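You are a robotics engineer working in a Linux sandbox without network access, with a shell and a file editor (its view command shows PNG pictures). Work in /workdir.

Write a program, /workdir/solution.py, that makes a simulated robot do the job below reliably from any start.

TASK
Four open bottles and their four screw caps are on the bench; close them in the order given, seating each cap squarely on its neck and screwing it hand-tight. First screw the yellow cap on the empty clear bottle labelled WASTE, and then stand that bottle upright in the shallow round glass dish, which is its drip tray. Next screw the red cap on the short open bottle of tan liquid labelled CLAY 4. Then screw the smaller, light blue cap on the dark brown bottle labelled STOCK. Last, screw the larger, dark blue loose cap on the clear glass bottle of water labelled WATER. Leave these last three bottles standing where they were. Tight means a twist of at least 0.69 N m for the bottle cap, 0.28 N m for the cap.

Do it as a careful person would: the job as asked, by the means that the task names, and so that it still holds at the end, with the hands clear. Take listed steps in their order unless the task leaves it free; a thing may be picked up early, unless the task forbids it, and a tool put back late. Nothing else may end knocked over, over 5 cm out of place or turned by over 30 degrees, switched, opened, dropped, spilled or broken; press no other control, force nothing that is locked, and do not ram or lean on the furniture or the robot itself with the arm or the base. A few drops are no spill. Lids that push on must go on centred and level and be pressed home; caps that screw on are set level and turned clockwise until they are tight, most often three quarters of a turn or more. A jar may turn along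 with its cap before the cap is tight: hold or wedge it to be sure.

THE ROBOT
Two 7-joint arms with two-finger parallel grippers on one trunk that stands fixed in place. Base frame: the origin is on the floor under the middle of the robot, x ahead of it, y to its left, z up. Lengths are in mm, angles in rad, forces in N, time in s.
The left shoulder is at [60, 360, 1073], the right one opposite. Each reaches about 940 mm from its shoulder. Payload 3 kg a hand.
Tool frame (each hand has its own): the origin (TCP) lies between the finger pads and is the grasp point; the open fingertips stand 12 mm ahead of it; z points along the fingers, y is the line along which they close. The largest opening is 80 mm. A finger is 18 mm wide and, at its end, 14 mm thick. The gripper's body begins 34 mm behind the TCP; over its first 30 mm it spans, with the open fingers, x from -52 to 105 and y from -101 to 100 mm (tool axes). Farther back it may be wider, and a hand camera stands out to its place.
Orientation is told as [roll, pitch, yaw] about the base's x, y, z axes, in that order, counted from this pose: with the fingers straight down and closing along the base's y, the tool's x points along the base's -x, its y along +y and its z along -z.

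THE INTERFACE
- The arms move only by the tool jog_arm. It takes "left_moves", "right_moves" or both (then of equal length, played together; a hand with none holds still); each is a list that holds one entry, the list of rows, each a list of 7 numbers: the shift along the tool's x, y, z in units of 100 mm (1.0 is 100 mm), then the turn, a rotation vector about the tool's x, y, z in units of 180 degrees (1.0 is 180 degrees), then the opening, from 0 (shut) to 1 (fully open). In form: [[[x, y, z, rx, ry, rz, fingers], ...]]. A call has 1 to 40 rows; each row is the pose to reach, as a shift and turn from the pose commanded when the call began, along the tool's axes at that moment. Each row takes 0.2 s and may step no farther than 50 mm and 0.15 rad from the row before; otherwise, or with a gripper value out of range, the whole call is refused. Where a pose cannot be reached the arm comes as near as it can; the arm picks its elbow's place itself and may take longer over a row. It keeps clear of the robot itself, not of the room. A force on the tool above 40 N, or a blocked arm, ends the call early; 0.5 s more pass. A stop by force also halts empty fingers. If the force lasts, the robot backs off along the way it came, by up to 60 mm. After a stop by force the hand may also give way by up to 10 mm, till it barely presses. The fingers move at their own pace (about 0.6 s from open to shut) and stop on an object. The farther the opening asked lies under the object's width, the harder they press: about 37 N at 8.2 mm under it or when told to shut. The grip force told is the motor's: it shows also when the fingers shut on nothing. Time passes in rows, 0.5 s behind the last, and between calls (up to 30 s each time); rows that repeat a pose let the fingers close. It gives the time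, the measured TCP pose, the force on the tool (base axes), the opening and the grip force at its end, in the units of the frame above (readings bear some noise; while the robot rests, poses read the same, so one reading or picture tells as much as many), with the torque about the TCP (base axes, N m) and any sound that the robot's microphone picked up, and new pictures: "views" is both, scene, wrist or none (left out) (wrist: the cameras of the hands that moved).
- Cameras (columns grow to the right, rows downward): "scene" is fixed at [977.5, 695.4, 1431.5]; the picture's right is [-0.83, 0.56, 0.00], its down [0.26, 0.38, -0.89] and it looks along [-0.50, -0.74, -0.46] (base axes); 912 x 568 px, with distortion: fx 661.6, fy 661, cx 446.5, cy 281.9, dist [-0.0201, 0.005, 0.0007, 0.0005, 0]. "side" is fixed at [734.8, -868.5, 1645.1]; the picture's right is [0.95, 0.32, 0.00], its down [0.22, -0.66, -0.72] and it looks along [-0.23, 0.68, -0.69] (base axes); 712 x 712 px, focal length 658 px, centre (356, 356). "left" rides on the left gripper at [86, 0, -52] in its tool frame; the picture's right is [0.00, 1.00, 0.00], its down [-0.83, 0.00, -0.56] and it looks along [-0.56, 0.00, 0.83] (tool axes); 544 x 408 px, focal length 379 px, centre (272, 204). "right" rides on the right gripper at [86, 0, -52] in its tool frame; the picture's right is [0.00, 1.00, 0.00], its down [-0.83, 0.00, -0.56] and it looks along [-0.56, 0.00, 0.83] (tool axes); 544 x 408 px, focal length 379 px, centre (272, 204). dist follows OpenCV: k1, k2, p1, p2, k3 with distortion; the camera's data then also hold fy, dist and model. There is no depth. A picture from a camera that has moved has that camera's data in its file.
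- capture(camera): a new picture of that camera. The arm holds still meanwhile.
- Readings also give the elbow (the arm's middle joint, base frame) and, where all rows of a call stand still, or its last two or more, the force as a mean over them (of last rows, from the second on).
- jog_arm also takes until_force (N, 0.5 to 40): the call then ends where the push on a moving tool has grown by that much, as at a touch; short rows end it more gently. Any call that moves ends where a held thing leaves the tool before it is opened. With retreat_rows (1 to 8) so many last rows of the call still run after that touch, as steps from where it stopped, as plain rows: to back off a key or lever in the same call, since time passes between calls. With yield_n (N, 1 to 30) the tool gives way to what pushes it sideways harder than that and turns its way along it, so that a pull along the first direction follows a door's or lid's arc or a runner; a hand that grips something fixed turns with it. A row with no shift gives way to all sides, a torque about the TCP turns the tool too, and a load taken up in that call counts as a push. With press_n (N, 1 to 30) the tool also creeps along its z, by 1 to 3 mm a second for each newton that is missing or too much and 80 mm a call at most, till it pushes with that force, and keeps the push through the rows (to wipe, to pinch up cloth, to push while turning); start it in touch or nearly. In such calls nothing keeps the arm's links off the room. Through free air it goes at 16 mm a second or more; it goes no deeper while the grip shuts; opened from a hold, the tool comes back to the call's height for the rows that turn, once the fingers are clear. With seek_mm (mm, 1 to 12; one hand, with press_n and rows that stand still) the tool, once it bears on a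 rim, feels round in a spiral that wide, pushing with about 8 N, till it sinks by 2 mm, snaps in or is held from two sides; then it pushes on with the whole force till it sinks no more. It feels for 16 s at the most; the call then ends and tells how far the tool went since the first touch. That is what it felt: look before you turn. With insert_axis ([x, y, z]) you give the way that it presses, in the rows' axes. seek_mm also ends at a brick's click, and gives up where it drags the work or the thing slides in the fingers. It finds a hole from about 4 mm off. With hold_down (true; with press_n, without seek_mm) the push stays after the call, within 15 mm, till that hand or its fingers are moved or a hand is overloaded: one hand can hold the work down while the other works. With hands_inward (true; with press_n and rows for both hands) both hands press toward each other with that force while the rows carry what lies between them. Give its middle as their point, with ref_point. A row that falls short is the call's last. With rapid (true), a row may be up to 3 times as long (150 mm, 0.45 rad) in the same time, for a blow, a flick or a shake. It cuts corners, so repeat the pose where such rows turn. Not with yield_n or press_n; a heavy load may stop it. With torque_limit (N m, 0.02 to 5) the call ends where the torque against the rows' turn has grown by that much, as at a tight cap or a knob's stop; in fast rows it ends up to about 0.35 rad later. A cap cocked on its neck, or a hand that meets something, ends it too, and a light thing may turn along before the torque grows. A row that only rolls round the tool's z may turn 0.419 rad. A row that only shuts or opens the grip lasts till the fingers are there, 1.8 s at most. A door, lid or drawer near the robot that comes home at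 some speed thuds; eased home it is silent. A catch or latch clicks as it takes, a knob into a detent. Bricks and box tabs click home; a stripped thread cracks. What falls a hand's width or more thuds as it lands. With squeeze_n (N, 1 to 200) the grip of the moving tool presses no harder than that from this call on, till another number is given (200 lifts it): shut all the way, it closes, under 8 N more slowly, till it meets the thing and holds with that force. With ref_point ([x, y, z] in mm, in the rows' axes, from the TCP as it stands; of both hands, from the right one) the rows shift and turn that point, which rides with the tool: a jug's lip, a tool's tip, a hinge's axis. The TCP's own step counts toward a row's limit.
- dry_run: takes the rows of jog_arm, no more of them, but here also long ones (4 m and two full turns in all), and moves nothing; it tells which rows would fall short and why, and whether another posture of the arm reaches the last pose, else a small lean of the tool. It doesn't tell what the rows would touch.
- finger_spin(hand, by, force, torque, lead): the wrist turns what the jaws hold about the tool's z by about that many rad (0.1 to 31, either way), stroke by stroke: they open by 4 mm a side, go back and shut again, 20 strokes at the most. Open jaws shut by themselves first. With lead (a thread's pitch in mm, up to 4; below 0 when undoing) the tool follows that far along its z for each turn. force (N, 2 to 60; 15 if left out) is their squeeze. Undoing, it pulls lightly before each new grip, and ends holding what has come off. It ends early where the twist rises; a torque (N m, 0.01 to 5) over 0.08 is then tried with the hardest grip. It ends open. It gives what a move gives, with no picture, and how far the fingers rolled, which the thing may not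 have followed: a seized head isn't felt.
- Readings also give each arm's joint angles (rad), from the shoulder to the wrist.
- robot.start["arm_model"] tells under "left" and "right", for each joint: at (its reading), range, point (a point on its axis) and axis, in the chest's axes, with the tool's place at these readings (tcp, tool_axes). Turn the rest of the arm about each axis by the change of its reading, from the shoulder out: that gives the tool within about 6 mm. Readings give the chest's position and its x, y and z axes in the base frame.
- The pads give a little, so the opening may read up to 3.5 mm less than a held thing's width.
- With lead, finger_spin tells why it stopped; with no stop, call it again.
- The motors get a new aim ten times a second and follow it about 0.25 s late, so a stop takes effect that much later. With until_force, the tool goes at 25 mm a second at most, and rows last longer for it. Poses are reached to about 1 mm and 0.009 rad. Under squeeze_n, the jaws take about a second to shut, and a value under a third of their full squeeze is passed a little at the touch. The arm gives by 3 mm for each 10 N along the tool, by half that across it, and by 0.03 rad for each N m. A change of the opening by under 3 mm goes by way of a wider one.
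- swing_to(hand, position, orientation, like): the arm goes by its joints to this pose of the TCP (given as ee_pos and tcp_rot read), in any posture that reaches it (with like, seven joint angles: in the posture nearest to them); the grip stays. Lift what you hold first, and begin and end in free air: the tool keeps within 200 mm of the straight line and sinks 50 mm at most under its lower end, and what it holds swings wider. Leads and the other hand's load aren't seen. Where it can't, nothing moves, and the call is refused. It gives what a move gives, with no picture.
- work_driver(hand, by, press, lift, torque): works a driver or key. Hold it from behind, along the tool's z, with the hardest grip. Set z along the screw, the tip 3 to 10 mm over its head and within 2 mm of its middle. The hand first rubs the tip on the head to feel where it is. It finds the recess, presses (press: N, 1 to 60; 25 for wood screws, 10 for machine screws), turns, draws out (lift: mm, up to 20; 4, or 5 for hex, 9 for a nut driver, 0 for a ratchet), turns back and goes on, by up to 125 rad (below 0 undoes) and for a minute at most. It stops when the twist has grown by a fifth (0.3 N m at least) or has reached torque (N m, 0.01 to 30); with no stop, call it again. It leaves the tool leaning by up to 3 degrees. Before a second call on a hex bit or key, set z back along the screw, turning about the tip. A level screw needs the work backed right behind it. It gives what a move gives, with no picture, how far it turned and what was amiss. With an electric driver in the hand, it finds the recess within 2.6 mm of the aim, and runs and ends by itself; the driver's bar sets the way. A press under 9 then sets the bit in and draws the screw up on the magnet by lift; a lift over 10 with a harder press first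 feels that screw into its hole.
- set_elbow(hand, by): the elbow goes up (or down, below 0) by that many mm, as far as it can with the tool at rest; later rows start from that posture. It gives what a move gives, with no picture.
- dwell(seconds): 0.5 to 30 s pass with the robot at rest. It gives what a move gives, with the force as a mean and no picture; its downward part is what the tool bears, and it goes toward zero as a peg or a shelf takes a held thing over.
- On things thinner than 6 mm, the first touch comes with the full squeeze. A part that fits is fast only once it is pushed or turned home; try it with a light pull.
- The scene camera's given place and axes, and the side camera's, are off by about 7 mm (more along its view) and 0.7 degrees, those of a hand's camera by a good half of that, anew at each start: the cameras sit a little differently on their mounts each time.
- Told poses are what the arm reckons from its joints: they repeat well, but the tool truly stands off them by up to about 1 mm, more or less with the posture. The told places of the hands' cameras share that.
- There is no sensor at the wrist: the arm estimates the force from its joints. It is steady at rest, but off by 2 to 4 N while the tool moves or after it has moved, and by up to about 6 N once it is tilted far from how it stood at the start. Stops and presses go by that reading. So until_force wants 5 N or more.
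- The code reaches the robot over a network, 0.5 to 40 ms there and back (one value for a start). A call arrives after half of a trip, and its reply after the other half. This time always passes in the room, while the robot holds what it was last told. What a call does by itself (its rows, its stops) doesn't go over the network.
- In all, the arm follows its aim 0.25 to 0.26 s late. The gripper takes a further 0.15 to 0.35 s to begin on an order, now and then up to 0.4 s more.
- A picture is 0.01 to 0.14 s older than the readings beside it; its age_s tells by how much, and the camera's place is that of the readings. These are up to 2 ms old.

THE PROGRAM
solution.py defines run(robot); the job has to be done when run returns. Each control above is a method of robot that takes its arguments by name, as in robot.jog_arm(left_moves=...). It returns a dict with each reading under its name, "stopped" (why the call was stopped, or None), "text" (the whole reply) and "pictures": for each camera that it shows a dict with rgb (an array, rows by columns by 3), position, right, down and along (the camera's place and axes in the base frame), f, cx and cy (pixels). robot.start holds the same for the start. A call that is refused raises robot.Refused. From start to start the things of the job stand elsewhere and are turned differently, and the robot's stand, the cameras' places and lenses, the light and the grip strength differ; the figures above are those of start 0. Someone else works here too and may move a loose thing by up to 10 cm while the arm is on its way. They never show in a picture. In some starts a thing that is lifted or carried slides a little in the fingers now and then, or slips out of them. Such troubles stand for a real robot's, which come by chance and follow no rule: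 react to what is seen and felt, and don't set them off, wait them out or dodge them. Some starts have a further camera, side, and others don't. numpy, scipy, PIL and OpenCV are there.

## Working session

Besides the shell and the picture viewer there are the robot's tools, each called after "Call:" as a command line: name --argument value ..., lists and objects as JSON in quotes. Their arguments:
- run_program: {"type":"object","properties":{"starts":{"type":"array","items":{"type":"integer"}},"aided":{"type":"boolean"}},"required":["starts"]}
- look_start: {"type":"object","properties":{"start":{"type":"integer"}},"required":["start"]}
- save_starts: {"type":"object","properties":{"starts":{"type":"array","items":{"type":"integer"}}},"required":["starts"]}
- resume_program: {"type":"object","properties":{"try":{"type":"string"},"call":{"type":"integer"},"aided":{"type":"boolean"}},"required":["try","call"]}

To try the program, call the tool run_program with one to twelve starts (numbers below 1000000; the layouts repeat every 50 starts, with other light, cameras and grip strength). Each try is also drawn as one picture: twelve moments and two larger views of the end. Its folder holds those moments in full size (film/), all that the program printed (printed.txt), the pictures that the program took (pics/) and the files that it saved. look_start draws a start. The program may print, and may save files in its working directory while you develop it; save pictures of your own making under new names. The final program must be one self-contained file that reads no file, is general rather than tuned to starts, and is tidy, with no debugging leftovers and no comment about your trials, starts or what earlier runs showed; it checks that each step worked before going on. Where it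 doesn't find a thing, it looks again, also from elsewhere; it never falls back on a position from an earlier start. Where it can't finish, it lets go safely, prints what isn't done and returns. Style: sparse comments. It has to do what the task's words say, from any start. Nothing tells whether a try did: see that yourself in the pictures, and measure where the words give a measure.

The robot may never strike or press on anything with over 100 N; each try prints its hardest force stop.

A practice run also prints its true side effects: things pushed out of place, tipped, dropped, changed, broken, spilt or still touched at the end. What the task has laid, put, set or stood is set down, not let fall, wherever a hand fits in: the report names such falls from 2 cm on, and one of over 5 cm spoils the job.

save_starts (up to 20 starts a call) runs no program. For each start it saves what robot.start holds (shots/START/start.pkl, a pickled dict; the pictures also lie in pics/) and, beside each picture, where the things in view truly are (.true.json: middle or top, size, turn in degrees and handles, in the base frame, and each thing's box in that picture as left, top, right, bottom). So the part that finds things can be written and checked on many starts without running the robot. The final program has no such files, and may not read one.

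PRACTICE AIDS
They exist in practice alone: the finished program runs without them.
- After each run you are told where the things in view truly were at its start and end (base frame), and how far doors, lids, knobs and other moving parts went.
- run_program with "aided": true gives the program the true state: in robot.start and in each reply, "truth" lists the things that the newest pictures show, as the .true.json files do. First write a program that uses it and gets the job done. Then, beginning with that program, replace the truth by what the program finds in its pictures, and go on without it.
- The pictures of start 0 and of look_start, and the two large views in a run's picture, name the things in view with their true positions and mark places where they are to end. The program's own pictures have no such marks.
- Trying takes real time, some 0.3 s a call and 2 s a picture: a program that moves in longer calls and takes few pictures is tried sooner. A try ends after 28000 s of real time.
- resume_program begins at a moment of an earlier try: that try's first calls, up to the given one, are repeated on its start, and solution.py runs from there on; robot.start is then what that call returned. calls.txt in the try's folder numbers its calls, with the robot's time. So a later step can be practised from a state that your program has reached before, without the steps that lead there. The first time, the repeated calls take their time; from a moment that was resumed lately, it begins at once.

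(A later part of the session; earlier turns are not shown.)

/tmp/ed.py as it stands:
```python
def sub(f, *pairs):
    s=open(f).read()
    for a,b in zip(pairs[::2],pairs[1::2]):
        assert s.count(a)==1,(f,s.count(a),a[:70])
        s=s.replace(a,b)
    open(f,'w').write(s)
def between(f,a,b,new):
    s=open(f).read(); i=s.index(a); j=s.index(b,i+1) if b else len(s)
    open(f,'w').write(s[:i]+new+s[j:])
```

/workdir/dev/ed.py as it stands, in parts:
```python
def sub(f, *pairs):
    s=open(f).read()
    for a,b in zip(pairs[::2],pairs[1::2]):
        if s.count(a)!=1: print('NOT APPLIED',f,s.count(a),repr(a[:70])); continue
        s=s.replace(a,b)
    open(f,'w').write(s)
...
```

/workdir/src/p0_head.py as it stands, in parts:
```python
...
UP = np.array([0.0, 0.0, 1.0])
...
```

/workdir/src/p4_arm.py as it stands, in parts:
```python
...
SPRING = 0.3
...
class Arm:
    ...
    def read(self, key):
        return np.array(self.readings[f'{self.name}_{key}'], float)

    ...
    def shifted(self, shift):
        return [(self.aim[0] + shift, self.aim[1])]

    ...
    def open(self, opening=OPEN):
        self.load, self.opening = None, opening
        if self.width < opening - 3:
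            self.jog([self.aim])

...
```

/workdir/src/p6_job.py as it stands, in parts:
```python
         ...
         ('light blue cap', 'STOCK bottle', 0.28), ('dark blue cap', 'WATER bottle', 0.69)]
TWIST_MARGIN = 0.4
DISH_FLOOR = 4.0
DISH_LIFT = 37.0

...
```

```bash
cd /workdir && cat src/p0_head.py src/p4_arm.py src/p5_scene.py
```

```text
"""Screws four caps on four bottles and stands the waste bottle in its dish."""
import heapq
import itertools
import math
from collections import namedtuple

import cv2
import numpy as np
from scipy import ndimage
from scipy.optimize import least_squares
from scipy.spatial import cKDTree
from scipy.spatial.transform import Rotation as Rot

BENCH = 900.0
UP = np.array([0.0, 0.0, 1.0])
TOOL_DOWN = np.diag([-1.0, 1.0, -1.0])

# Things are bodies of revolution. A profile lists (radius, height); a single pair is a visible ring.
# A colour is a box of log(red / green), log(blue / green) and brightness, against the bench's grey.
# thread is the level at which a cap's rim meets a bottle's thread.
Kind = namedtuple('Kind', 'radius height colour body neck ring thread', defaults=(None, None, None))
GLASS = [(33.5, 0.6), (35.0, 5.0), (34.9, 96.5), (32.6, 100.0), (29.3, 107.0)]
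GLASS_NECK = [(21.6, 120.0), (20.6, 140.1)]
WIDE_CAP = [(28.5, 0.0), (27.0, 21.0), (25.4, 25.7)]
KINDS = {
    'yellow cap': Kind(28.5, 26, ((0.0, 0.3), (-4.0, -0.55), (0.2, 9)), WIDE_CAP),
    'red cap': Kind(28.5, 31, ((0.45, 4.0), (-0.08, 0.5), (0.15, 9)), [(28.4, 0.1), (27.0, 26.0), (25.3, 30.7)]),
    'light blue cap': Kind(23.5, 26, ((-0.45, -0.08), (0.25, 0.66), (0.25, 9)), [(23.7, 0.4), (23.6, 25.1)]),
    'dark blue cap': Kind(28.5, 26, ((-0.8, 0.0), (0.55, 4.0), (0.15, 9)), WIDE_CAP),
    'CLAY 4 bottle': Kind(32, 114, ((0.07, 0.28), (-0.42, -0.09), (0.4, 9)),
                          [(29.2, 3.8), (30.0, 5.3), (29.3, 68.6), (27.9, 73.9)],
                          [(21.8, 96.0), (20.6, 114.3)], [(18.7, 92.2)], 89.7),
    'STOCK bottle': Kind(35, 136, ((0.04, 1.0), (-0.15, 0.15), (0.0, 0.42)),
                         [(33.9, 2.5), (35.0, 4.9), (34.7, 85.6), (32.6, 93.0)],
                         [(18.3, 112.0), (18.3, 136.1)], None, 120.4),
    'WASTE bottle': Kind(35, 140, ((-0.2, -0.04), (-0.09, -0.012), (0.2, 1.3)), GLASS, GLASS_NECK, None, 121),
    'WATER bottle': Kind(35, 140, ((-0.2, -0.035), (-0.02, 0.05), (0.3, 1.6)), GLASS, GLASS_NECK, [(32.8, 77.1)], 121),
    'dish': Kind(44, 14, None, None, None, [(43.4, 12.5)]),
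}


def unit(v):
    return v / np.maximum(np.linalg.norm(v, axis=-1, keepdims=True), 1e-9)


def dot(a, b):
    return (a * b).sum(-1)


def wrap(a):
    return (a + math.pi) % (2 * math.pi) - math.pi


def heading(angle):
    return np.array([math.cos(angle), math.sin(angle)])


def above(xy, height):
    return np.array([xy[0], xy[1], BENCH + height])


def distance(a, b):
    return float(np.hypot(a[0] - b[0], a[1] - b[1]))


CRUISE = 235.0
LOOKOUT = 390.0
PITCH = 4.0
SPRING = 0.3


class Trouble(Exception):
    """A step did not go as it should."""


def euler_angles(tool):
    R = tool @ TOOL_DOWN
    if abs(R[2, 0]) > 0.99999:
        return [0.0, -math.copysign(math.pi / 2, R[2, 0]), math.atan2(-R[0, 1], R[1, 1])]
    return Rot.from_matrix(R).as_euler('xyz').tolist()


class Arm:
    """Moves one arm. readings is shared by both arms; aim is the pose last commanded."""

    def __init__(self, robot, name, readings):
        self.robot, self.name, self.readings = robot, name, readings
        self.side = 1 if name == 'left' else -1
        self.chain = Chain(robot.start['arm_model'][name], robot.start)
        self.mount = np.zeros(6)
        self.aim = self.tcp, self.tool
        self.opening = OPEN
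        self.load = self.load_offset = self.load_axis = self.load_width = None

    def read(self, key):
        return np.array(self.readings[f'{self.name}_{key}'], float)

    @property
    def tcp(self):
        return self.read('ee_pos')

    @property
    def tool(self):
        return Rot.from_euler('xyz', self.read('tcp_rot')).as_matrix() @ TOOL_DOWN

    @property
    def width(self):
        return float(self.read('gripper_width'))

    def twist(self, xy):
        """The torque on the hand about the upright axis through xy."""
        return float(self.read('moment')[2] + np.cross(self.tcp - above(xy, 0), self.read('ft_force'))[2] / 1000)

    def bearing(self, xy):
        return math.atan2(xy[1] - self.chain.shoulder[1], xy[0] - self.chain.shoulder[0])

    def range_to(self, xy):
        return distance(xy, self.chain.shoulder)

    def polar(self, bearing, reach):
        return self.chain.shoulder[:2] + reach * heading(bearing)

    def yaw_offsets(self):
        """The yaws, counted from the bearing, that the wrist allows."""
        return np.sort(self.side * YAW_STEP * np.arange(-20, 11))

    def reaches(self, tcp, tool, extra=0.0):
        line = tcp - 207 * tool[:, 2] - self.chain.shoulder
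        along = line @ tool[:, 2]
        wrist = math.hypot(along, np.linalg.norm(line - along * tool[:, 2]) - 88)
        return WRIST_REACH[0] < wrist < WRIST_REACH[1] + extra

    def natural(self, tcp, tool):
        q, _ = self.chain.postures(tcp, tool, 240)
        return q[np.argmin(q[:, 2] ** 2 + 0.3 * q[:, 4] ** 2 + 0.1 * q[:, 0] ** 2)] if len(q) else None

    def at_ease(self, tcp, tool):
        q = self.natural(tcp, tool)
        return q is not None and abs(q[2]) < 0.8 and np.minimum(q - self.chain.lo, self.chain.hi - q).min() > 0.25

    def jog(self, poses, **options):
        origin, axes = self.aim
        rows = [np.r_[(p - origin) @ axes / 100, Rot.from_matrix(axes.T @ R).as_rotvec() / math.pi,
                      self.opening / OPEN].tolist() for p, R in poses]
        reply = self.robot.jog_arm(**{f'{self.name}_moves': [rows]}, **options)
        self.readings.update(reply)
        self.aim = (self.tcp, self.tool) if reply['stopped'] else poses[-1]
        if self.load:
            self.track_load('left the tool' in (reply['stopped'] or ''))
        return reply

    def track_load(self, gone=False):
        thing, foot = self.load, self.tcp + self.tool @ self.load_offset
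        thing.xy, thing.foot = foot[:2], foot[2] - BENCH
        if gone or self.width < self.load_width - 7:
            self.load, thing.foot, thing.astray = None, 0.0, not thing.kind.neck
            raise Trouble(f'the {thing.name} slipped out of the fingers')

    def attach(self, thing, axis=UP):
        self.load, self.load_axis, self.load_width = thing, axis @ self.tool, self.width
        self.load_offset = (above(thing.xy, thing.foot) - self.tcp) @ self.tool

    def level_tilt(self):
        """The hand's tilt at which its load is upright."""
        return math.atan2(self.load_axis[0], -self.load_axis[2])

    def follow(self, way, step=45.0, turn=0.145, rest=0, **options):
        """Goes through the poses in straight lines; tells whether it was stopped."""
        places, tools = (np.array(part) for part in zip(self.aim, *way))
        spins = Rot.from_matrix(tools[:-1].transpose(0, 2, 1) @ tools[1:]).as_rotvec()
        shifts = np.diff(places, axis=0)
        rows = np.maximum(np.linalg.norm(shifts, axis=1) / step, np.linalg.norm(spins, axis=1) / turn)
        clock = np.r_[0, np.cumsum(rows + 1e-6)]
        poses = []
        for t in np.interp(np.linspace(0, clock[-1], max(1, math.ceil(clock[-1] - 0.02)) + 1)[1:], clock,
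                           np.arange(len(clock))):
            k = min(int(t), len(way) - 1)
            poses.append((places[k] + (t - k) * shifts[k], tools[k] @ Rot.from_rotvec((t - k) * spins[k]).as_matrix()))
        poses += poses[-1:] * rest
        while poses:
            turned = [Rot.from_matrix(self.aim[1].T @ R).magnitude() > 2.9 for _, R in poses[:40]]
            count = (turned + [True]).index(True)
            if self.jog(poses[:count], **options)['stopped']:
                return True
            poses = poses[count:]
        return False

    def go(self, way, **options):
        """A move through free air, which has to arrive."""
        stopped = self.follow(way, **options)
        askew = Rot.from_matrix(self.tool.T @ self.aim[1]).magnitude()
        if stopped or np.linalg.norm(self.tcp - self.aim[0]) > 12 or askew > 0.1:
            self.aim = self.tcp, self.tool
            raise Trouble(f'the {self.name} hand did not get through')
        if np.linalg.norm(self.tcp - self.aim[0]) > 1.8 or askew > 0.015:
            self.aim = self.tcp, self.tool
            self.follow(way[-1:], **options)

    def shifted(self, shift):
        return [(self.aim[0] + shift, self.aim[1])]

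    def touch_down(self, depth, force=6.0):
        """Lowers the hand gently; tells whether it met something."""
        return self.follow(self.shifted(-depth * UP), step=2.0, until_force=force)

    def land(self, level):
        """Lowers the load till it stands; tells whether it does so at this level."""
        level += self.load.kind.radius * np.linalg.norm((self.tool @ self.load_axis)[:2])
        if self.load.foot > level + 22:
            self.follow(self.shifted((level + 18 - self.load.foot) * UP), until_force=8)
        for leeway in (2.5, 5.5):
            touched = self.touch_down(self.load.foot - level + 9)
            if not touched or self.load.foot < level + leeway:
                return touched
        return False

    def within_reach(self, bearing, reach, height, offset, tilt):
        tool = from_above(bearing + offset, tilt)
        while reach > 500 and not self.reaches(above(self.polar(bearing, reach), height), tool, 9):
            reach -= 1
        return above(self.polar(bearing, reach), height), tool

    def station(self):
        """The aim as bearing, reach, height, yaw from the bearing, and tilt."""
        p, R = self.aim
        bearing, wrist = self.bearing(p), self.side * self.read('joint angles')[6]
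        offset = wrist + wrap(math.atan2(-R[0, 1], R[1, 1]) - bearing - wrist)
        return np.array([bearing, self.range_to(p), p[2] - BENCH, offset, math.asin(R[2, 0])])

    def sweep(self, first, last):
        count = math.ceil(max(np.linalg.norm((last - first)[:3] * [first[1], 1, 1]) / 33,
                              math.hypot(last[0] + last[3] - first[0] - first[3], last[4] - first[4]) / 0.13, 0.1))
        return [self.within_reach(*station) for station in np.linspace(first, last, count + 1)[1:]]

    def climb(self, height, xy=None, **options):
        """Goes straight up or down, as far as the arm's reach allows that."""
        first = self.station()
        if xy is not None:
            first[3] += first[0] - self.bearing(xy)
            first[:2] = self.bearing(xy), self.range_to(xy)
        self.go([self.within_reach(*first)] + self.sweep(first, np.r_[first[:2], height, first[3:]]), **options)

    def travel(self, xy, height, yaw, tilt):
        """Goes up, over all that stands on the bench, and down to a pose above it."""
        first = self.station()
        last = np.array([self.bearing(xy), self.range_to(xy), height, yaw - self.bearing(xy), tilt])
        if np.abs((last - first) * [500, 1, 1, 100, 100]).max() < 2:
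            return
        stations = [first] + [np.r_[end[:2], CRUISE, end[3:]] for end in (first, last) if end[2] < CRUISE] + [last]
        self.go([pose for pair in zip(stations, stations[1:]) for pose in self.sweep(*pair)])

    def swing(self, pose, posture=None, tries=3):
        posture = self.natural(*pose) if posture is None else posture
        try:
            self.readings.update(self.robot.swing_to(hand=self.name, position=pose[0].tolist(),
                                                     orientation=euler_angles(pose[1]), like=posture.tolist()))
        except self.robot.Refused:
            if tries == 1:
                raise
            return self.swing(pose, posture, tries - 1)
        self.aim = self.tcp, self.tool
        if self.load:
            self.track_load()
        if np.linalg.norm(self.tcp - pose[0]) > 12:
            raise Trouble(f'the {self.name} arm did not swing round')

    def unwind(self):
        """The elbow creeps sideways as the hand goes to and fro; this brings it upright again."""
        if abs(self.read('joint angles')[2]) > 0.45:
            self.swing(self.aim)

    def escape(self, xy, height, yaw, tilt):
        """Gets out of a posture in which rows fall short: up by single rows, then by the joints."""
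        for _ in range(10):
            self.aim = self.tcp, self.tool
            if self.tcp[2] < BENCH + CRUISE + 40:
                inward = -25 * heading(self.bearing(self.tcp)) * (self.tcp[2] > BENCH + 185)
                self.follow(self.shifted(np.r_[inward, 35.0]))
        self.swing((above(xy, height), from_above(yaw, tilt)))

    def screw(self, xy, angle, turn=0.14, pitch=PITCH, **options):
        """Turns clockwise about the upright axis through xy, sinking with the thread."""
        origin, axes = self.aim
        lever, way = self.tcp - above(xy, 0), []
        for a in np.linspace(0, angle, math.ceil(abs(angle) / turn) + 1)[1:]:
            spin = Rot.from_rotvec(-a * UP).as_matrix()
            way.append((origin + spin @ lever - lever - pitch * a / (2 * math.pi) * UP, spin @ axes))
        return self.follow(way, turn=turn, **options)

    def open(self, opening=OPEN):
        self.load, self.opening = None, opening
        if self.width < opening - 3:
            self.jog([self.aim])

    def shut(self, width, squeeze=200.0):
        """Shuts the fingers on something that should be this wide."""
        self.opening = 0.0
        self.jog([self.aim], squeeze_n=squeeze)
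        if abs(self.width - width) > 5:
            self.jog([self.aim] * 5)
        if abs(self.width - width) > 5:
            raise Trouble(f'the {self.name} fingers shut to {self.width:.0f} mm, not {width:.0f} mm')

    def look(self):
        picture = self.jog([self.aim] * 2, views='wrist')['pictures'][self.name]
        return View(picture, self.mount, self.tcp, self.tool, self.width)


SURE = 0.5
TINT_SLACK = 0.03


class Scene:
    """Finds the things of the job with the hands' cameras and keeps their places up to date."""

    def __init__(self, arms):
        self.arms = arms
        self.named = {name: Thing(name) for name in KINDS}
        self.things = []
        self.bench = Bench()

    def centre(self):
        return np.mean([thing.xy for thing in self.things] or [(680.0, 0.0)], 0)

    def rest_pose(self, arm):
        x, y = self.centre()
        bearing = math.atan2(y, x) + arm.side * 0.55
        return arm.polar(bearing, 430), LOOKOUT, bearing, 0.0

    def parked(self, arm):
        return np.linalg.norm(arm.tcp - above(*self.rest_pose(arm)[:2])) < 60

    def park(self, arm):
        if arm.tool[2, 2] > -0.6:
            return arm.escape(*self.rest_pose(arm))
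        try:
            if not self.parked(arm):
                arm.travel(*self.rest_pose(arm))
                arm.unwind()
        except Trouble:
            arm.escape(*self.rest_pose(arm))

    def make_way(self, arm):
        for other in self.arms:
            if other is not arm:
                self.park(other)

    def overlook(self, xy, variant=0, height=None):
        """A picture of the bench round xy; each variant is taken from elsewhere."""
        arms = sorted(self.arms, key=lambda arm: max(arm.range_to(xy), 780) + self.parked(arm))
        arm = arms[variant // 4 % 2] if arms[1].range_to(xy) < 850 else arms[0]
        offset, tilt = ((0.0, 0.12), (1.5, 0.12), (-1.5, 0.12), (3.0, 0.5))[variant % 4]
        offset, height = -arm.side * offset, height or LOOKOUT - (50 if variant else 0)
        eye, sight = np.array([CAMERA_PLACE, CAMERA_AXES[2]]) @ from_above(arm.bearing(xy) + offset, tilt).T
        place = xy - (eye - sight * (height + eye[2] - 35) / sight[2])[:2]
        bearing, reach = arm.bearing(place), np.clip(arm.range_to(place), 300 + 340 * tilt, 640 + 340 * tilt)
        self.make_way(arm)
        try:
            arm.travel(arm.polar(bearing, reach), height, bearing + offset, tilt)
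        except Trouble:
            self.park(arm)
        return arm.look()

    def reachable(self, xy):
        return min(arm.range_to(xy) for arm in self.arms) < 880

    def on_bench(self, xy):
        return self.reachable(xy) and self.bench.top[self.bench.grid.index(xy)]

    def discover(self, names, views, least):
        for name in names:
            thing = self.named[name]
            if thing not in self.things:
                xy, score = find(thing, views, self.things, self.reachable)
                if score > least:
                    thing.xy = xy
                    self.things.append(thing)

    def survey(self):
        """Looks over the bench, outward from what has been found, till all things are known."""
        mounts = [arm.mount for arm in self.arms]
        places = [np.array([x, y], float) for x in range(80, 881, 200) for y in range(-875, 876, 175)]
        places = [xy for xy in places if 400 < min(arm.range_to(xy) for arm in self.arms) < 850]
        batch, views = [np.array([680.0, y]) for y in (420, 240, 60, -60, -240, -440)], []
        for lap in range(7):
            fresh = [self.overlook(xy, lap // 4) for xy in batch]
            views += fresh
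            self.things = []
            self.discover([name for name in KINDS if 'cap' in name], views, 0.2)
            calibrate(self.things, views, mounts)
            self.things = []
            self.discover(KINDS, views, 0.45)
            for view in fresh[::-1]:
                self.discover(KINDS, [view], 0.6)
            refine(self.things, views, self.things, (3, 2), mounts)
            if len(self.things) == len(KINDS):
                return self.study(views)
            places.sort(key=lambda xy: distance(xy, self.centre()) + 300 * min(
                sum(v.lookup(v.blocked, v.project(above(xy, 0)), 1) == 0 for v in views), 2))
            batch, places = sorted(places[:4], key=lambda xy: xy[1]), places[4:]
        raise Trouble('not found: ' + ', '.join(name for name in KINDS if self.named[name] not in self.things))

    def study(self, views):
        """Close looks from behind and from the side calibrate the cameras and map the bench."""
        close = []
        for arm in self.arms[::-1]:
            ranked = sorted(self.things, key=lambda t: 2 * arm.range_to(t.xy) - sum(a.range_to(t.xy) for a in self.arms))
            self.make_way(arm)
            for k, thing in enumerate(ranked[:5]):
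                offset, height = ((1.5, 195), (3.1, 280), (3.1, 195), (2.6, 280), (3.4, 240))[k]
                arm.travel(thing.xy, height, arm.bearing(thing.xy) - arm.side * offset, 0.0)
                close.append(arm.look())
        calibrate(self.things, views + close, [arm.mount for arm in self.arms])
        self.bench.learn(views + close, self.things)

    def confirm(self, thing, view, cover=0.3, span=6):
        """Tells whether a thing is about where it is thought to be, and corrects that place; None if out of view."""
        twin = thing.at(thing.xy)
        snap(twin, [view], self.things, span)
        refine([twin], [view], self.things, (4, 3, 2))
        covered, score = belief(twin, [view], self.things, TINT_SLACK)
        if covered < cover:
            return None
        if score >= SURE:
            thing.xy = twin.xy
        return bool(score >= SURE)

    def join(self, cap, bottle):
        bottle.xy, bottle.cap, bottle.cap_level = cap.xy, cap, bottle.kind.thread
        self.things.remove(cap)

    def shows_inside(self, bottle, dish, view):
        return bool(self.confirm(bottle, view) and self.confirm(dish, view, 0.15) and distance(bottle.xy, dish.xy) <= 9)

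    def gauge_cap(self, arm, view):
        """Measures how the load's cap sits in the fingers; tells whether it is still level and firmly held."""
        load = arm.load
        cap = load.cap or load
        middle = above(load.xy, load.top - cap.kind.height / 2)
        fits = [fit_cap(cap, middle - slide * UP, UP, [view], [0 * view.blocked]) for slide in range(0, 16, 3)]
        match, middle, axis = max(fits, key=lambda fit: fit[0])
        if match <= 0.2:
            return False
        level = axis[2] > math.cos(0.06 if load.cap else 0.1)
        foot = middle - cap.kind.height / 2 * axis - load.cap_level * (UP if level else axis)
        load.xy, load.foot = foot[:2], foot[2] - BENCH
        arm.attach(load, UP if level else axis)
        return level and arm.tcp[2] - BENCH < load.top + 3

    def best_level(self, bottle, levels, view):
        """The bottle as it fits the view best with its foot at one of the levels, and how well it does."""
        scores = {}
        for level in levels:
            twin = bottle.at(bottle.xy)
            twin.foot = level
            refine([twin], [view], self.things, (6, 4, 3, 2))
            scores[twin] = belief(twin, [view], self.things, TINT_SLACK)[1]
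        return max(scores.items(), key=lambda item: item[1])

    def left_behind(self, bottle, level, view):
        """Whether a bottle's body still stands at this level, though its head has been lifted."""
        view.fill(view.blocked, view.contours(bottle)[1])
        twin, score = self.best_level(Thing(bottle.name, bottle.xy), np.linspace(level, bottle.foot, 4), view)
        return twin.foot == level and score > SURE

    def gauge_bottle(self, arm, view):
        """Measures how a bottle hangs in the fingers: by its outline if it is upright, else by its cap."""
        bottle = arm.load
        twin, score = self.best_level(bottle, bottle.foot - np.arange(0, 23, 2), view)
        if score > 0.58:
            bottle.xy, bottle.foot = twin.xy, twin.foot
            arm.attach(bottle)
        elif bottle.cap:
            self.gauge_cap(arm, view)

    def review(self, *places, span=330.0):
        """Checks the things round these places, and finds those again that have moved."""
        due = [t for t in self.things if min(distance(t.xy, xy) for xy in places) < span
               and not t.occupied and all(t is not arm.load for arm in self.arms)
               and not any(cap.astray and distance(cap.xy, t.xy) < 35 for cap in self.things)]
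        due.sort(key=lambda thing: -distance(thing.xy, places[0]))
        looks = dict.fromkeys(due, 0)
        while due:
            sought = due[0]
            if looks[sought] > 8:
                raise Trouble(f'the {sought.name} is nowhere to be seen')
            group = np.array([t.xy for t in due if distance(t.xy, sought.xy) < (1 if looks[sought] else 330)])
            aside = 200 * heading(looks[sought] * math.pi / 2) * (looks[sought] > 4)
            view = self.overlook((group.min(0) + group.max(0)) / 2 + aside, max(looks[sought] - 1, 0))
            looks[sought] += 1
            due = [thing for thing in due if not self.confirm(thing, view, 0.5)]
            due = [thing for thing in due if not self.trace(thing, view, 150 if looks[thing] < 3 else 600)]
            if not due:
                self.bench.learn([view], self.things)

    def trace(self, thing, view, span):
        xy, score = find(thing, [view], self.things, lambda xy: distance(xy, thing.xy) < span and self.on_bench(xy))
        if score > 0.6:
            thing.xy = xy
        return score > 0.6

    def seek_fallen(self, cap):
        """Finds a cap that has slipped out, however it lies; gives its middle and the way that its top points."""
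        others = [thing for thing in self.things if thing is not cap]
        necks = [(t.xy, level) for t in others if t.kind.neck and not t.cap and distance(t.xy, cap.xy) < 90
                 for level in (t.kind.thread, t.top)]
        views = [self.overlook(cap.xy)]
        for look in (1, 3, 2, *range(4, 12)):
            views.append(self.overlook(cap.xy + 250 * heading(look * 0.75 * math.pi) * (look > 3), look))
            places = [(xy, 0.0) for some in (views[-4:], views[-1:]) for xy in candidates(cap, some, 4)
                      if self.on_bench(xy)]
            match, middle, _ = find_fallen(cap, places + necks, views[-4:], others)
            if match > 0.13:
                close = [self.overlook(middle[:2], variant, CRUISE) for variant in (2, 0, 1, 3)]
                match, middle, axis = find_fallen(cap, [(middle[:2], 0.0)] + necks, close, others)
                if match > 0.25:
                    self.bench.learn(views + close, others + [cap.at(middle[:2])])
                    return middle, axis
        raise Trouble(f'the {cap.name} is nowhere to be seen')
```

```bash
cd /workdir && cat dev/creep.py dev/dbg.py dev/drift.py; ls runs | tail -5; python3 dev/creep.py 020 | head -60
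```

```text
import re,sys,glob,numpy as np
N={'CLAY':'sample','STOC':'lab','WATE':'water','WAST':'waste'};R={k:[] for k in N}
for f in sorted(sum((glob.glob(f'runs/{a}_*/log.txt') for a in sys.argv[1:]),[])):
    L=open(f).read().split('\n')
    for i,l in enumerate(L):
        m=re.search(r'>> start_thread Stroke\(\w+ tilt (\S+) .*\) (\w{4}).*@\[([^]]*)\]',l)
        if not m or any('COCK' in x for x in L[i-25:i]): continue
        xy=np.array(m[3].split(),float)
        def yaw(ls):
            for x in ls:
                q=re.search(rf'TRUE {N[m[2]]} bottle \((\S+), (\S+), \S+ (\S+)',x)
                if q and np.hypot(float(q[1])-xy[0],float(q[2])-xy[1])<15: return float(q[3])
            return np.nan
        j=next(k for k in range(i,i+9) if 'squeeze' in L[k])
        F=[np.array(re.search(r'F=\[([^]]*)\]',L[k])[1].split(),float) for k in (j,j+1,j+2,j+3)]
        R[m[2]].append((round(F[2][2]-F[3][2],1),int(m[1]),(yaw(L[i:])-yaw(L[i::-1])+180)%360-180))
for k,v in R.items(): print(k,' '.join(f'{a}/t{b}:{c:.0f}' for a,b,c in sorted(v)))


# ---- development tracing
import time as _time, pickle as _pickle, traceback as _tb
np.set_printoptions(precision=2, suppress=True, linewidth=220)
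_log = open('log.txt', 'w'); _S = {'n': 0, 'views': [], 'truth': {}}
def L(*a):
    print(f"{_S['n']:3d} t={_S.get('t', 0):6.1f}", *a, file=_log, flush=True)
def _f(x):
    if isinstance(x, Thing): return f'{x.name}@{x.xy}^{x.foot:.1f}'
    if isinstance(x, Arm): return x.name
    if isinstance(x, Stroke): return f'Stroke({x.arm.name} tilt {math.degrees(x.tilt):.0f} {math.degrees(x.first):.0f}..{math.degrees(x.last):.0f})'
    if isinstance(x, Hold): return f'Hold({x.arm.name} az {math.degrees(x.azimuth):.0f} h {x.height} so {x.standoff} q {x.posture[-1]})'
    if isinstance(x, Route): return f'Route({x.arm.name} tilt {math.degrees(x.tilt):.0f} off {math.degrees(x.offset):.0f} lift {x.lift} {x.path[0]}->{x.path[-1]} n{len(x.path)})'
    if isinstance(x, View): return f'view{x.n}'
    if isinstance(x, float): return f'{x:.2f}'
    if isinstance(x, (tuple, list)): return '(' + ', '.join(map(_f, x[:8])) + ')'
    if callable(x): return 'fn'
    return str(x)
def _trace(cls, name, enter=True):
    fn = cls[name] if isinstance(cls, dict) else getattr(cls, name)
    def w(*a, **k):
        b = a if isinstance(cls, dict) else a[1:]
        s = ' '.join(map(_f, b[:1] if name in ('belief', 'find', 'capping', 'find_fallen') else b))
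        if enter: L('>>', name, s)
        try: r = fn(*a, **k)
        except Exception as e:
            if not getattr(e, 'logged', 0):
                e.logged = 1; L('!! TROUBLE', name, repr(e)); print('!!', _S['n'], name, e)
            raise
        if not enter and r is not None: L('  =', name, s, '->', _f(r), _f(b[0]) if name in ('confirm', 'trace') else '')
        return r
    if isinstance(cls, dict): cls[name] = w
    else: setattr(cls, name, w)
for n in [n for n in vars(Job) if not n.startswith('_') and n not in ('plan', 'steps', 'attempt')]: _trace(Job, n)
for n in ('survey', 'study', 'review', 'overlook'): _trace(Scene, n)
for n in ('confirm', 'trace', 'seek_fallen', 'gauge_cap', 'best_level', 'left_behind'): _trace(Scene, n, False)
for n in ('capping', 'tightening', 'route', 'fallen_grip'): _trace(Planner, n, False)
for n in ('find', 'find_fallen'): _trace(globals(), n, False)
_sa = surely_above
def surely_above(twists, least):
    r = _sa(twists, least)
    if r and _S.get('tw') is not twists: _S['tw'] = twists; L('TIGHT', np.array(twists[-4:]))
    return r
_look = Arm.look
def _look2(self):
    v = _look(self); v.n = _S['n']
    job = _S['job']
    _S['views'].append(dict(n=v.n, arm=self.name, pic={k: x for k, x in self.readings['pictures'][self.name].items() if k != 'rgb'}, tcp=self.tcp, tool=self.tool, width=self.width, mount=self.mount.copy(), load=self.load and self.load.name,
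        things=[(t.name, t.xy, t.foot, t.cap and t.cap.name, t.cap_level) for t in job.scene.things], truth=self.readings.get('truth')))
    cv2.imwrite(f'view{v.n:03d}.png', np.asarray(self.readings['pictures'][self.name]['rgb'])[..., ::-1])
    return v
Arm.look = _look2
_init = Job.__init__
def _init2(self, robot): _init(self, robot); _S['job'] = self
Job.__init__ = _init2
class _Spy:
    def __init__(s, robot): s.r = robot; s.start = robot.start; s.Refused = robot.Refused
    def __getattr__(s, name):
        def call(**k):
            t0 = _time.time(); r = getattr(s.r, name)(**k); _S['n'] += 1; _S['t'] = r.get('time_s', 0)
            h = k.get('hand') or ('left' if 'left_moves' in k else 'right'); o = 'left' if h == 'right' else 'right'
            rows = k.get(h + '_moves', [[]])[0]
            g = lambda key, h=h: np.array(r[f'{h}_{key}'])
            opts = {a: b for a, b in k.items() if 'moves' not in a and a not in ('position', 'orientation', 'like', 'hand')}
            extra = f" | other F={g('ft_force', o)} M={g('moment', o)} q={g('joint angles')}" if _S['job'].holding else ''
            snd = [l for l in r['text'].split('\n') if not l.startswith(('left_', 'right_', 'chest', 'time_s')) and 'joints allow' not in l and 'png' not in l and l.strip()]
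            L(f"     {name[:3]} {h[0]} {len(rows)} {opts or ''} p={g('ee_pos')} r={np.degrees(g('tcp_rot')).round(1)} F={g('ft_force')} M={g('moment')} w={g('gripper_width')} g={g('grip_force')} q3={g('joint angles')[2]:.1f}{extra} {[x[:110] for x in snd] or ''} ({_time.time() - t0:.1f}s)")
            for t in r.get('truth') or []:
                if t['name'] in ('cap', 'petri dish', 'waste bottle', 'water bottle', 'lab bottle', 'sample bottle', 'bottle cap') and 'views' in k:
                    key = (t['name'], tuple(t['centre']), t.get('yaw'), t.get('tilt'))
                    if key not in _S['truth']: _S['truth'][key] = 1; L('        TRUE', *key, t.get('foot_top_z'))
            return r
        return call
_run = run
def run(robot):
    t0 = _time.time()
    try: _run(_Spy(robot))
    except Exception: L(_tb.format_exc()); print(_tb.format_exc()[-600:])
    job = _S['job']; L('mounts', [a.mount for a in job.arms]); print('real %.0f s, cpu %.0f s, calls %d, views %d' % (_time.time() - t0, _time.process_time(), _S['n'], len(_S['views'])))
    _pickle.dump(dict(views=_S['views'], top=job.scene.bench.top, height=job.scene.bench.height), open('views.pkl', 'wb'))
import re,sys,glob,numpy as np
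for f in sorted(sum((glob.glob(f'runs/{a}_*/log.txt') for a in sys.argv[1:]),[])):
    o=f[5:17];on=False
    for l in open(f):
        if '>> turn_home' in l: on=True;F=[];W=[];hd=re.search(r'tilt (\S+) (\S+)\.\.(\S+)\)',l).groups();n=0
        elif on and ('TIGHT' in l or 'TROUBLE' in l):
            on=False;o+=f" | t{hd[0]} n{n} F{max(F or [0]):.0f} w{min(W or [0]):.0f}"
        elif on and 'jog' in l:
            n+='squeeze' in l
            F.append(np.linalg.norm(np.array(re.search(r'F=\[([^]]*)\]',l).group(1).split(),float)[:2]));W.append(float(re.search(r'w=(\S+)',l).group(1)))
    print(o)
020_start165
020_start166
020_start168
020_start170
021_start103
CLAY 4.9/t-10:-27 5.7/t0:-11 6.3/t0:-9 6.4/t0:-11 6.4/t0:0 6.5/t-20:-17 7.4/t0:-5 7.5/t-10:-3 8.0/t0:-25 8.0/t0:-3
STOC 3.6/t-20:-24 5.0/t-10:-16 5.4/t-20:-32 5.5/t0:-4 5.9/t0:-17 6.1/t0:-9 6.4/t0:-3 6.5/t0:-26 7.1/t0:-13 7.4/t-10:-6
WATE 5.2/t-10:-8 5.2/t0:-1 6.1/t0:-3 6.4/t0:-12 6.6/t0:-5 6.8/t0:-5 6.9/t0:-2 7.1/t0:-7 7.1/t0:-3 8.7/t-20:-8
WAST 5.2/t0:-13 5.9/t0:-14 6.1/t0:-16 6.3/t0:-9 6.4/t0:-13 6.9/t0:-21 8.6/t0:-5 8.7/t0:-2 9.1/t0:-2 10.1/t0:-4
```

```bash
cd /workdir && grep -n "BITE\|FIRST_TURN\|AJAR" src/p2_kin.py src/p3_plan.py | head; f=runs/020_start165/log.txt; grep -n ">> start_thread" $f; n=$(grep -n ">> start_thread" $f | sed -n 2p | cut -d: -f1); sed -n "$((n-4)),$((n+14))p" $f | cut -c1-220
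```

```text
src/p3_plan.py:25:AJAR = 72.0
src/p3_plan.py:26:BITE = 7.0
src/p3_plan.py:27:FIRST_TURN = math.radians(120)
src/p3_plan.py:101:            if not (arm.reaches(tcp, tool) and arm.reaches(tcp + 45 * UP, tool, 8) and self.clear(tcp, tool, AJAR)):
src/p3_plan.py:129:        tcp = above(thing.xy, thing.top - BITE)
src/p3_plan.py:135:                points = hand_points(tcp, tool, AJAR)
src/p3_plan.py:149:                    first = max(arm.bearing(bottle.xy) + FIRST_TURN / 2, stroke.last + FIRST_TURN)
src/p3_plan.py:205:        height = bottle.top - BITE
src/p3_plan.py:263:        height = thing.top - BITE
src/p3_plan.py:277:                                   and self.clear(p, R, AJAR) for p, R in poses):
116: 54 t= 114.0 >> start_thread Stroke(left tilt 0 27..-233) WASTE bottle@[637.37 -11.22]^0.0
357:180 t= 373.2 >> start_thread Stroke(left tilt 0 39..-221) CLAY 4 bottle@[749.93  96.45]^0.0
504:281 t= 562.9 >> start_thread Stroke(right tilt 0 78..-82) STOCK bottle@[ 781.51 -126.91]^0.0
675:377 t= 752.2 >> start_thread Stroke(right tilt 0 48..-112) WATER bottle@[ 679.73 -490.11]^0.0
177 t= 367.3      jog l 1 {'until_force': 9} p=[ 749.6   96.6 1051.7] r=[ 0.   0.1 38.7] F=[1.2 0.2 1.1] M=[ 0.    0.19 -0.03] w=53.6 g=31.7 q3=0.0  (2.1s)
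178 t= 368.4      jog l 3 {'until_force': 6} p=[ 749.7   96.7 1042.3] r=[ 0.   0.1 38.7] F=[ 1.5 -0.9  0.5] M=[0.08 0.35 0.03] w=53.6 g=31.5 q3=0.0  (1.3s)
179 t= 369.2      jog l 1  p=[ 749.6   96.7 1042.2] r=[ 0.   0.1 38.7] F=[ 1.6 -1.  -0.4] M=[0.11 0.39 0.01] w=53.6 g=32.7 q3=0.0  (0.7s)
180 t= 373.2      jog l 20 {'until_force': 6.0} p=[ 750.1   96.9 1013.7] r=[ 0.   0.2 38.7] F=[ 1.3 -1.3  1.7] M=[ 0.15 -0.01  0.09] w=53.6 g=32.1 q3=0.0 ['stopped in row 17 (left hand): the force on the tool changed by 
180 t= 373.2 >> start_thread Stroke(left tilt 0 39..-221) CLAY 4 bottle@[749.93  96.45]^0.0
181 t= 374.4      jog l 1  p=[ 750.1   97.  1013.6] r=[ 0.1  0.2 39.1] F=[ 1.1 -1.8  1.3] M=[0.24 0.03 0.04] w=71.6 g=0.2 q3=0.0  (0.9s)
182 t= 375.1      jog l 1 {'until_force': 9} p=[ 749.8   97.  1013.6] r=[ 0.1  0.2 39.1] F=[ 0.4 -1.6  1.5] M=[ 0.22 -0.01  0.04] w=71.6 g=0.1 q3=0.0  (0.4s)
183 t= 376.7      jog l 1 {'squeeze_n': 200.0} p=[ 749.7   96.5 1013.6] r=[ 0.1  0.2 39.1] F=[ 0.8 -2.3  2.3] M=[0.28 0.09 0.1 ] w=53.6 g=32.2 q3=0.0  (1.4s)
184 t= 377.8      jog l 3  p=[ 749.7   96.5 1013.6] r=[ 0.   0.2 39.1] F=[ 0.2 -0.5  8.6] M=[0.19 0.22 0.1 ] w=53.6 g=32.4 q3=0.0  (1.1s)
185 t= 381.4      jog l 15  p=[ 750.4   96.3 1012.1] r=[  0.2   0.1 -80.9] F=[ 2.2 -2.8  8. ] M=[0.31 0.41 0.07] w=53.6 g=31.8 q3=0.3  (4.2s)
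186 t= 382.1      jog l 1  p=[ 750.5   96.2 1012.1] r=[  0.1   0.2 -81. ] F=[ 2.8 -0.3  1.7] M=[0.12 0.41 0.05] w=53.6 g=32.1 q3=0.3  (0.8s)
186 t= 382.1 >> let_go left
187 t= 383.2      jog l 1  p=[ 750.5   96.2 1012.1] r=[  0.1   0.2 -81. ] F=[2.7 0.  0.4] M=[0.03 0.39 0.08] w=71.6 g=0.0 q3=0.3  (0.8s)
188 t= 384.4      jog l 3  p=[ 750.2   96.8 1084.9] r=[  0.1   0.1 -81. ] F=[ 2.8  0.  -0.1] M=[0.01 0.39 0.  ] w=71.6 g=0.1 q3=0.3  (0.6s)
188 t= 384.4 >> tighten CLAY 4 bottle@[749.93  96.45]^0.0 0.69
188 t= 384.4 >> review [749.93  96.45]
188 t= 384.4 >> overlook [ 725.26 -204.25] 0
189 t= 387.5      jog l 13  p=[ 482.   429.7 1290.1] r=[ 0.  -0.1 10.1] F=[ 1.1 -1.1  0. ] M=[0.15 0.16 0.09] w=71.6 g=0.1 q3=0.1  (2.2s)
190 t= 388.2      jog l 1  p=[ 484.   430.2 1290.6] r=[0.  0.1 9.1] F=[ 2.6 -1.   1.2] M=[ 0.19  0.38 -0.01] w=71.6 g=0.1 q3=0.1  (0.4s)
```

```bash
cd /workdir && grep -n "SPRING" src/*; cat dev/ed.py; ls runs | grep ^020; cat dev/turn.py
```

```text
src/p4_arm.py:6:SPRING = 0.3
src/p6_job.py:235:            arm.follow(arm.shifted(-14 * SPRING * UP), step=1.5)
def sub(f, *pairs):
    s=open(f).read()
    for a,b in zip(pairs[::2],pairs[1::2]):
        if s.count(a)!=1: print('NOT APPLIED',f,s.count(a),repr(a[:70])); continue
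        s=s.replace(a,b)
    open(f,'w').write(s)
def between(f,a,b,new):
    s=open(f).read()
    try: i=s.index(a); j=s.index(b,i+1) if b else len(s)
    except ValueError: print('NOT APPLIED',f,a,b); return
    open(f,'w').write(s[:i]+new+s[j:])
020_start106
020_start123
020_start155
020_start157
020_start159
020_start160
020_start165
020_start166
020_start168
020_start170
import pickle,sys,glob,numpy as np
# true turn of each cap against its bottle, and the bottle's shift and turn
B={'yellow cap':'waste bottle','red cap':'sample bottle','light blue cap':'lab bottle','dark blue cap':'water bottle'}
for r in sorted(glob.glob(f'runs/{sys.argv[1]}_*')):
    L=pickle.load(open(r+'/views.pkl','rb'))['views'];o=r[9:]
    for c,b in B.items():
        ks=[i for i,d in enumerate(L) if d['load']==c]
        if not ks: continue
        d=L[ks[-1]];near=lambda d,name,p,R:[t for t in d['truth'] if t['name'] in name and np.linalg.norm(np.array(t['centre'])[:2]-p[:2])<R]
        try: c0=near(d,('cap','bottle cap'),d['tcp'],20)[0];b0=near(d,(b,),d['tcp'],40)[0]
        except IndexError: continue
        for d in L[::-1]:
            bb=near(d,(b,),np.array(b0['centre']),900 if 'waste' in b else 120);cc=bb and near(d,('cap','bottle cap'),np.array(bb[0]['centre']),10)
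            if cc: o+=f" | {c[0]} {(c0['yaw']-b0['yaw']-cc[0]['yaw']+bb[0]['yaw']-200)%360+200:.0f} z{cc[0]['foot_top_z'][0]-bb[0]['foot_top_z'][0]:.0f} t{cc[0]['tilt']}";break
    print(o)
print(cc)
```

```bash
cd /workdir && python3 - <<'E'
exec(open('dev/ed.py').read())
sub('src/p4_arm.py','SPRING = 0.3\n','')
sub('src/p6_job.py','arm.shifted(-14 * SPRING * UP), step=1.5','arm.shifted(-PRESS_DEPTH * UP), step=2.0','TWIST_MARGIN = 0.4\n','TWIST_MARGIN = 0.4\nPRESS_DEPTH = 9.0\n')
E
./build.sh dbg
```

```text
1950 solution.py
```

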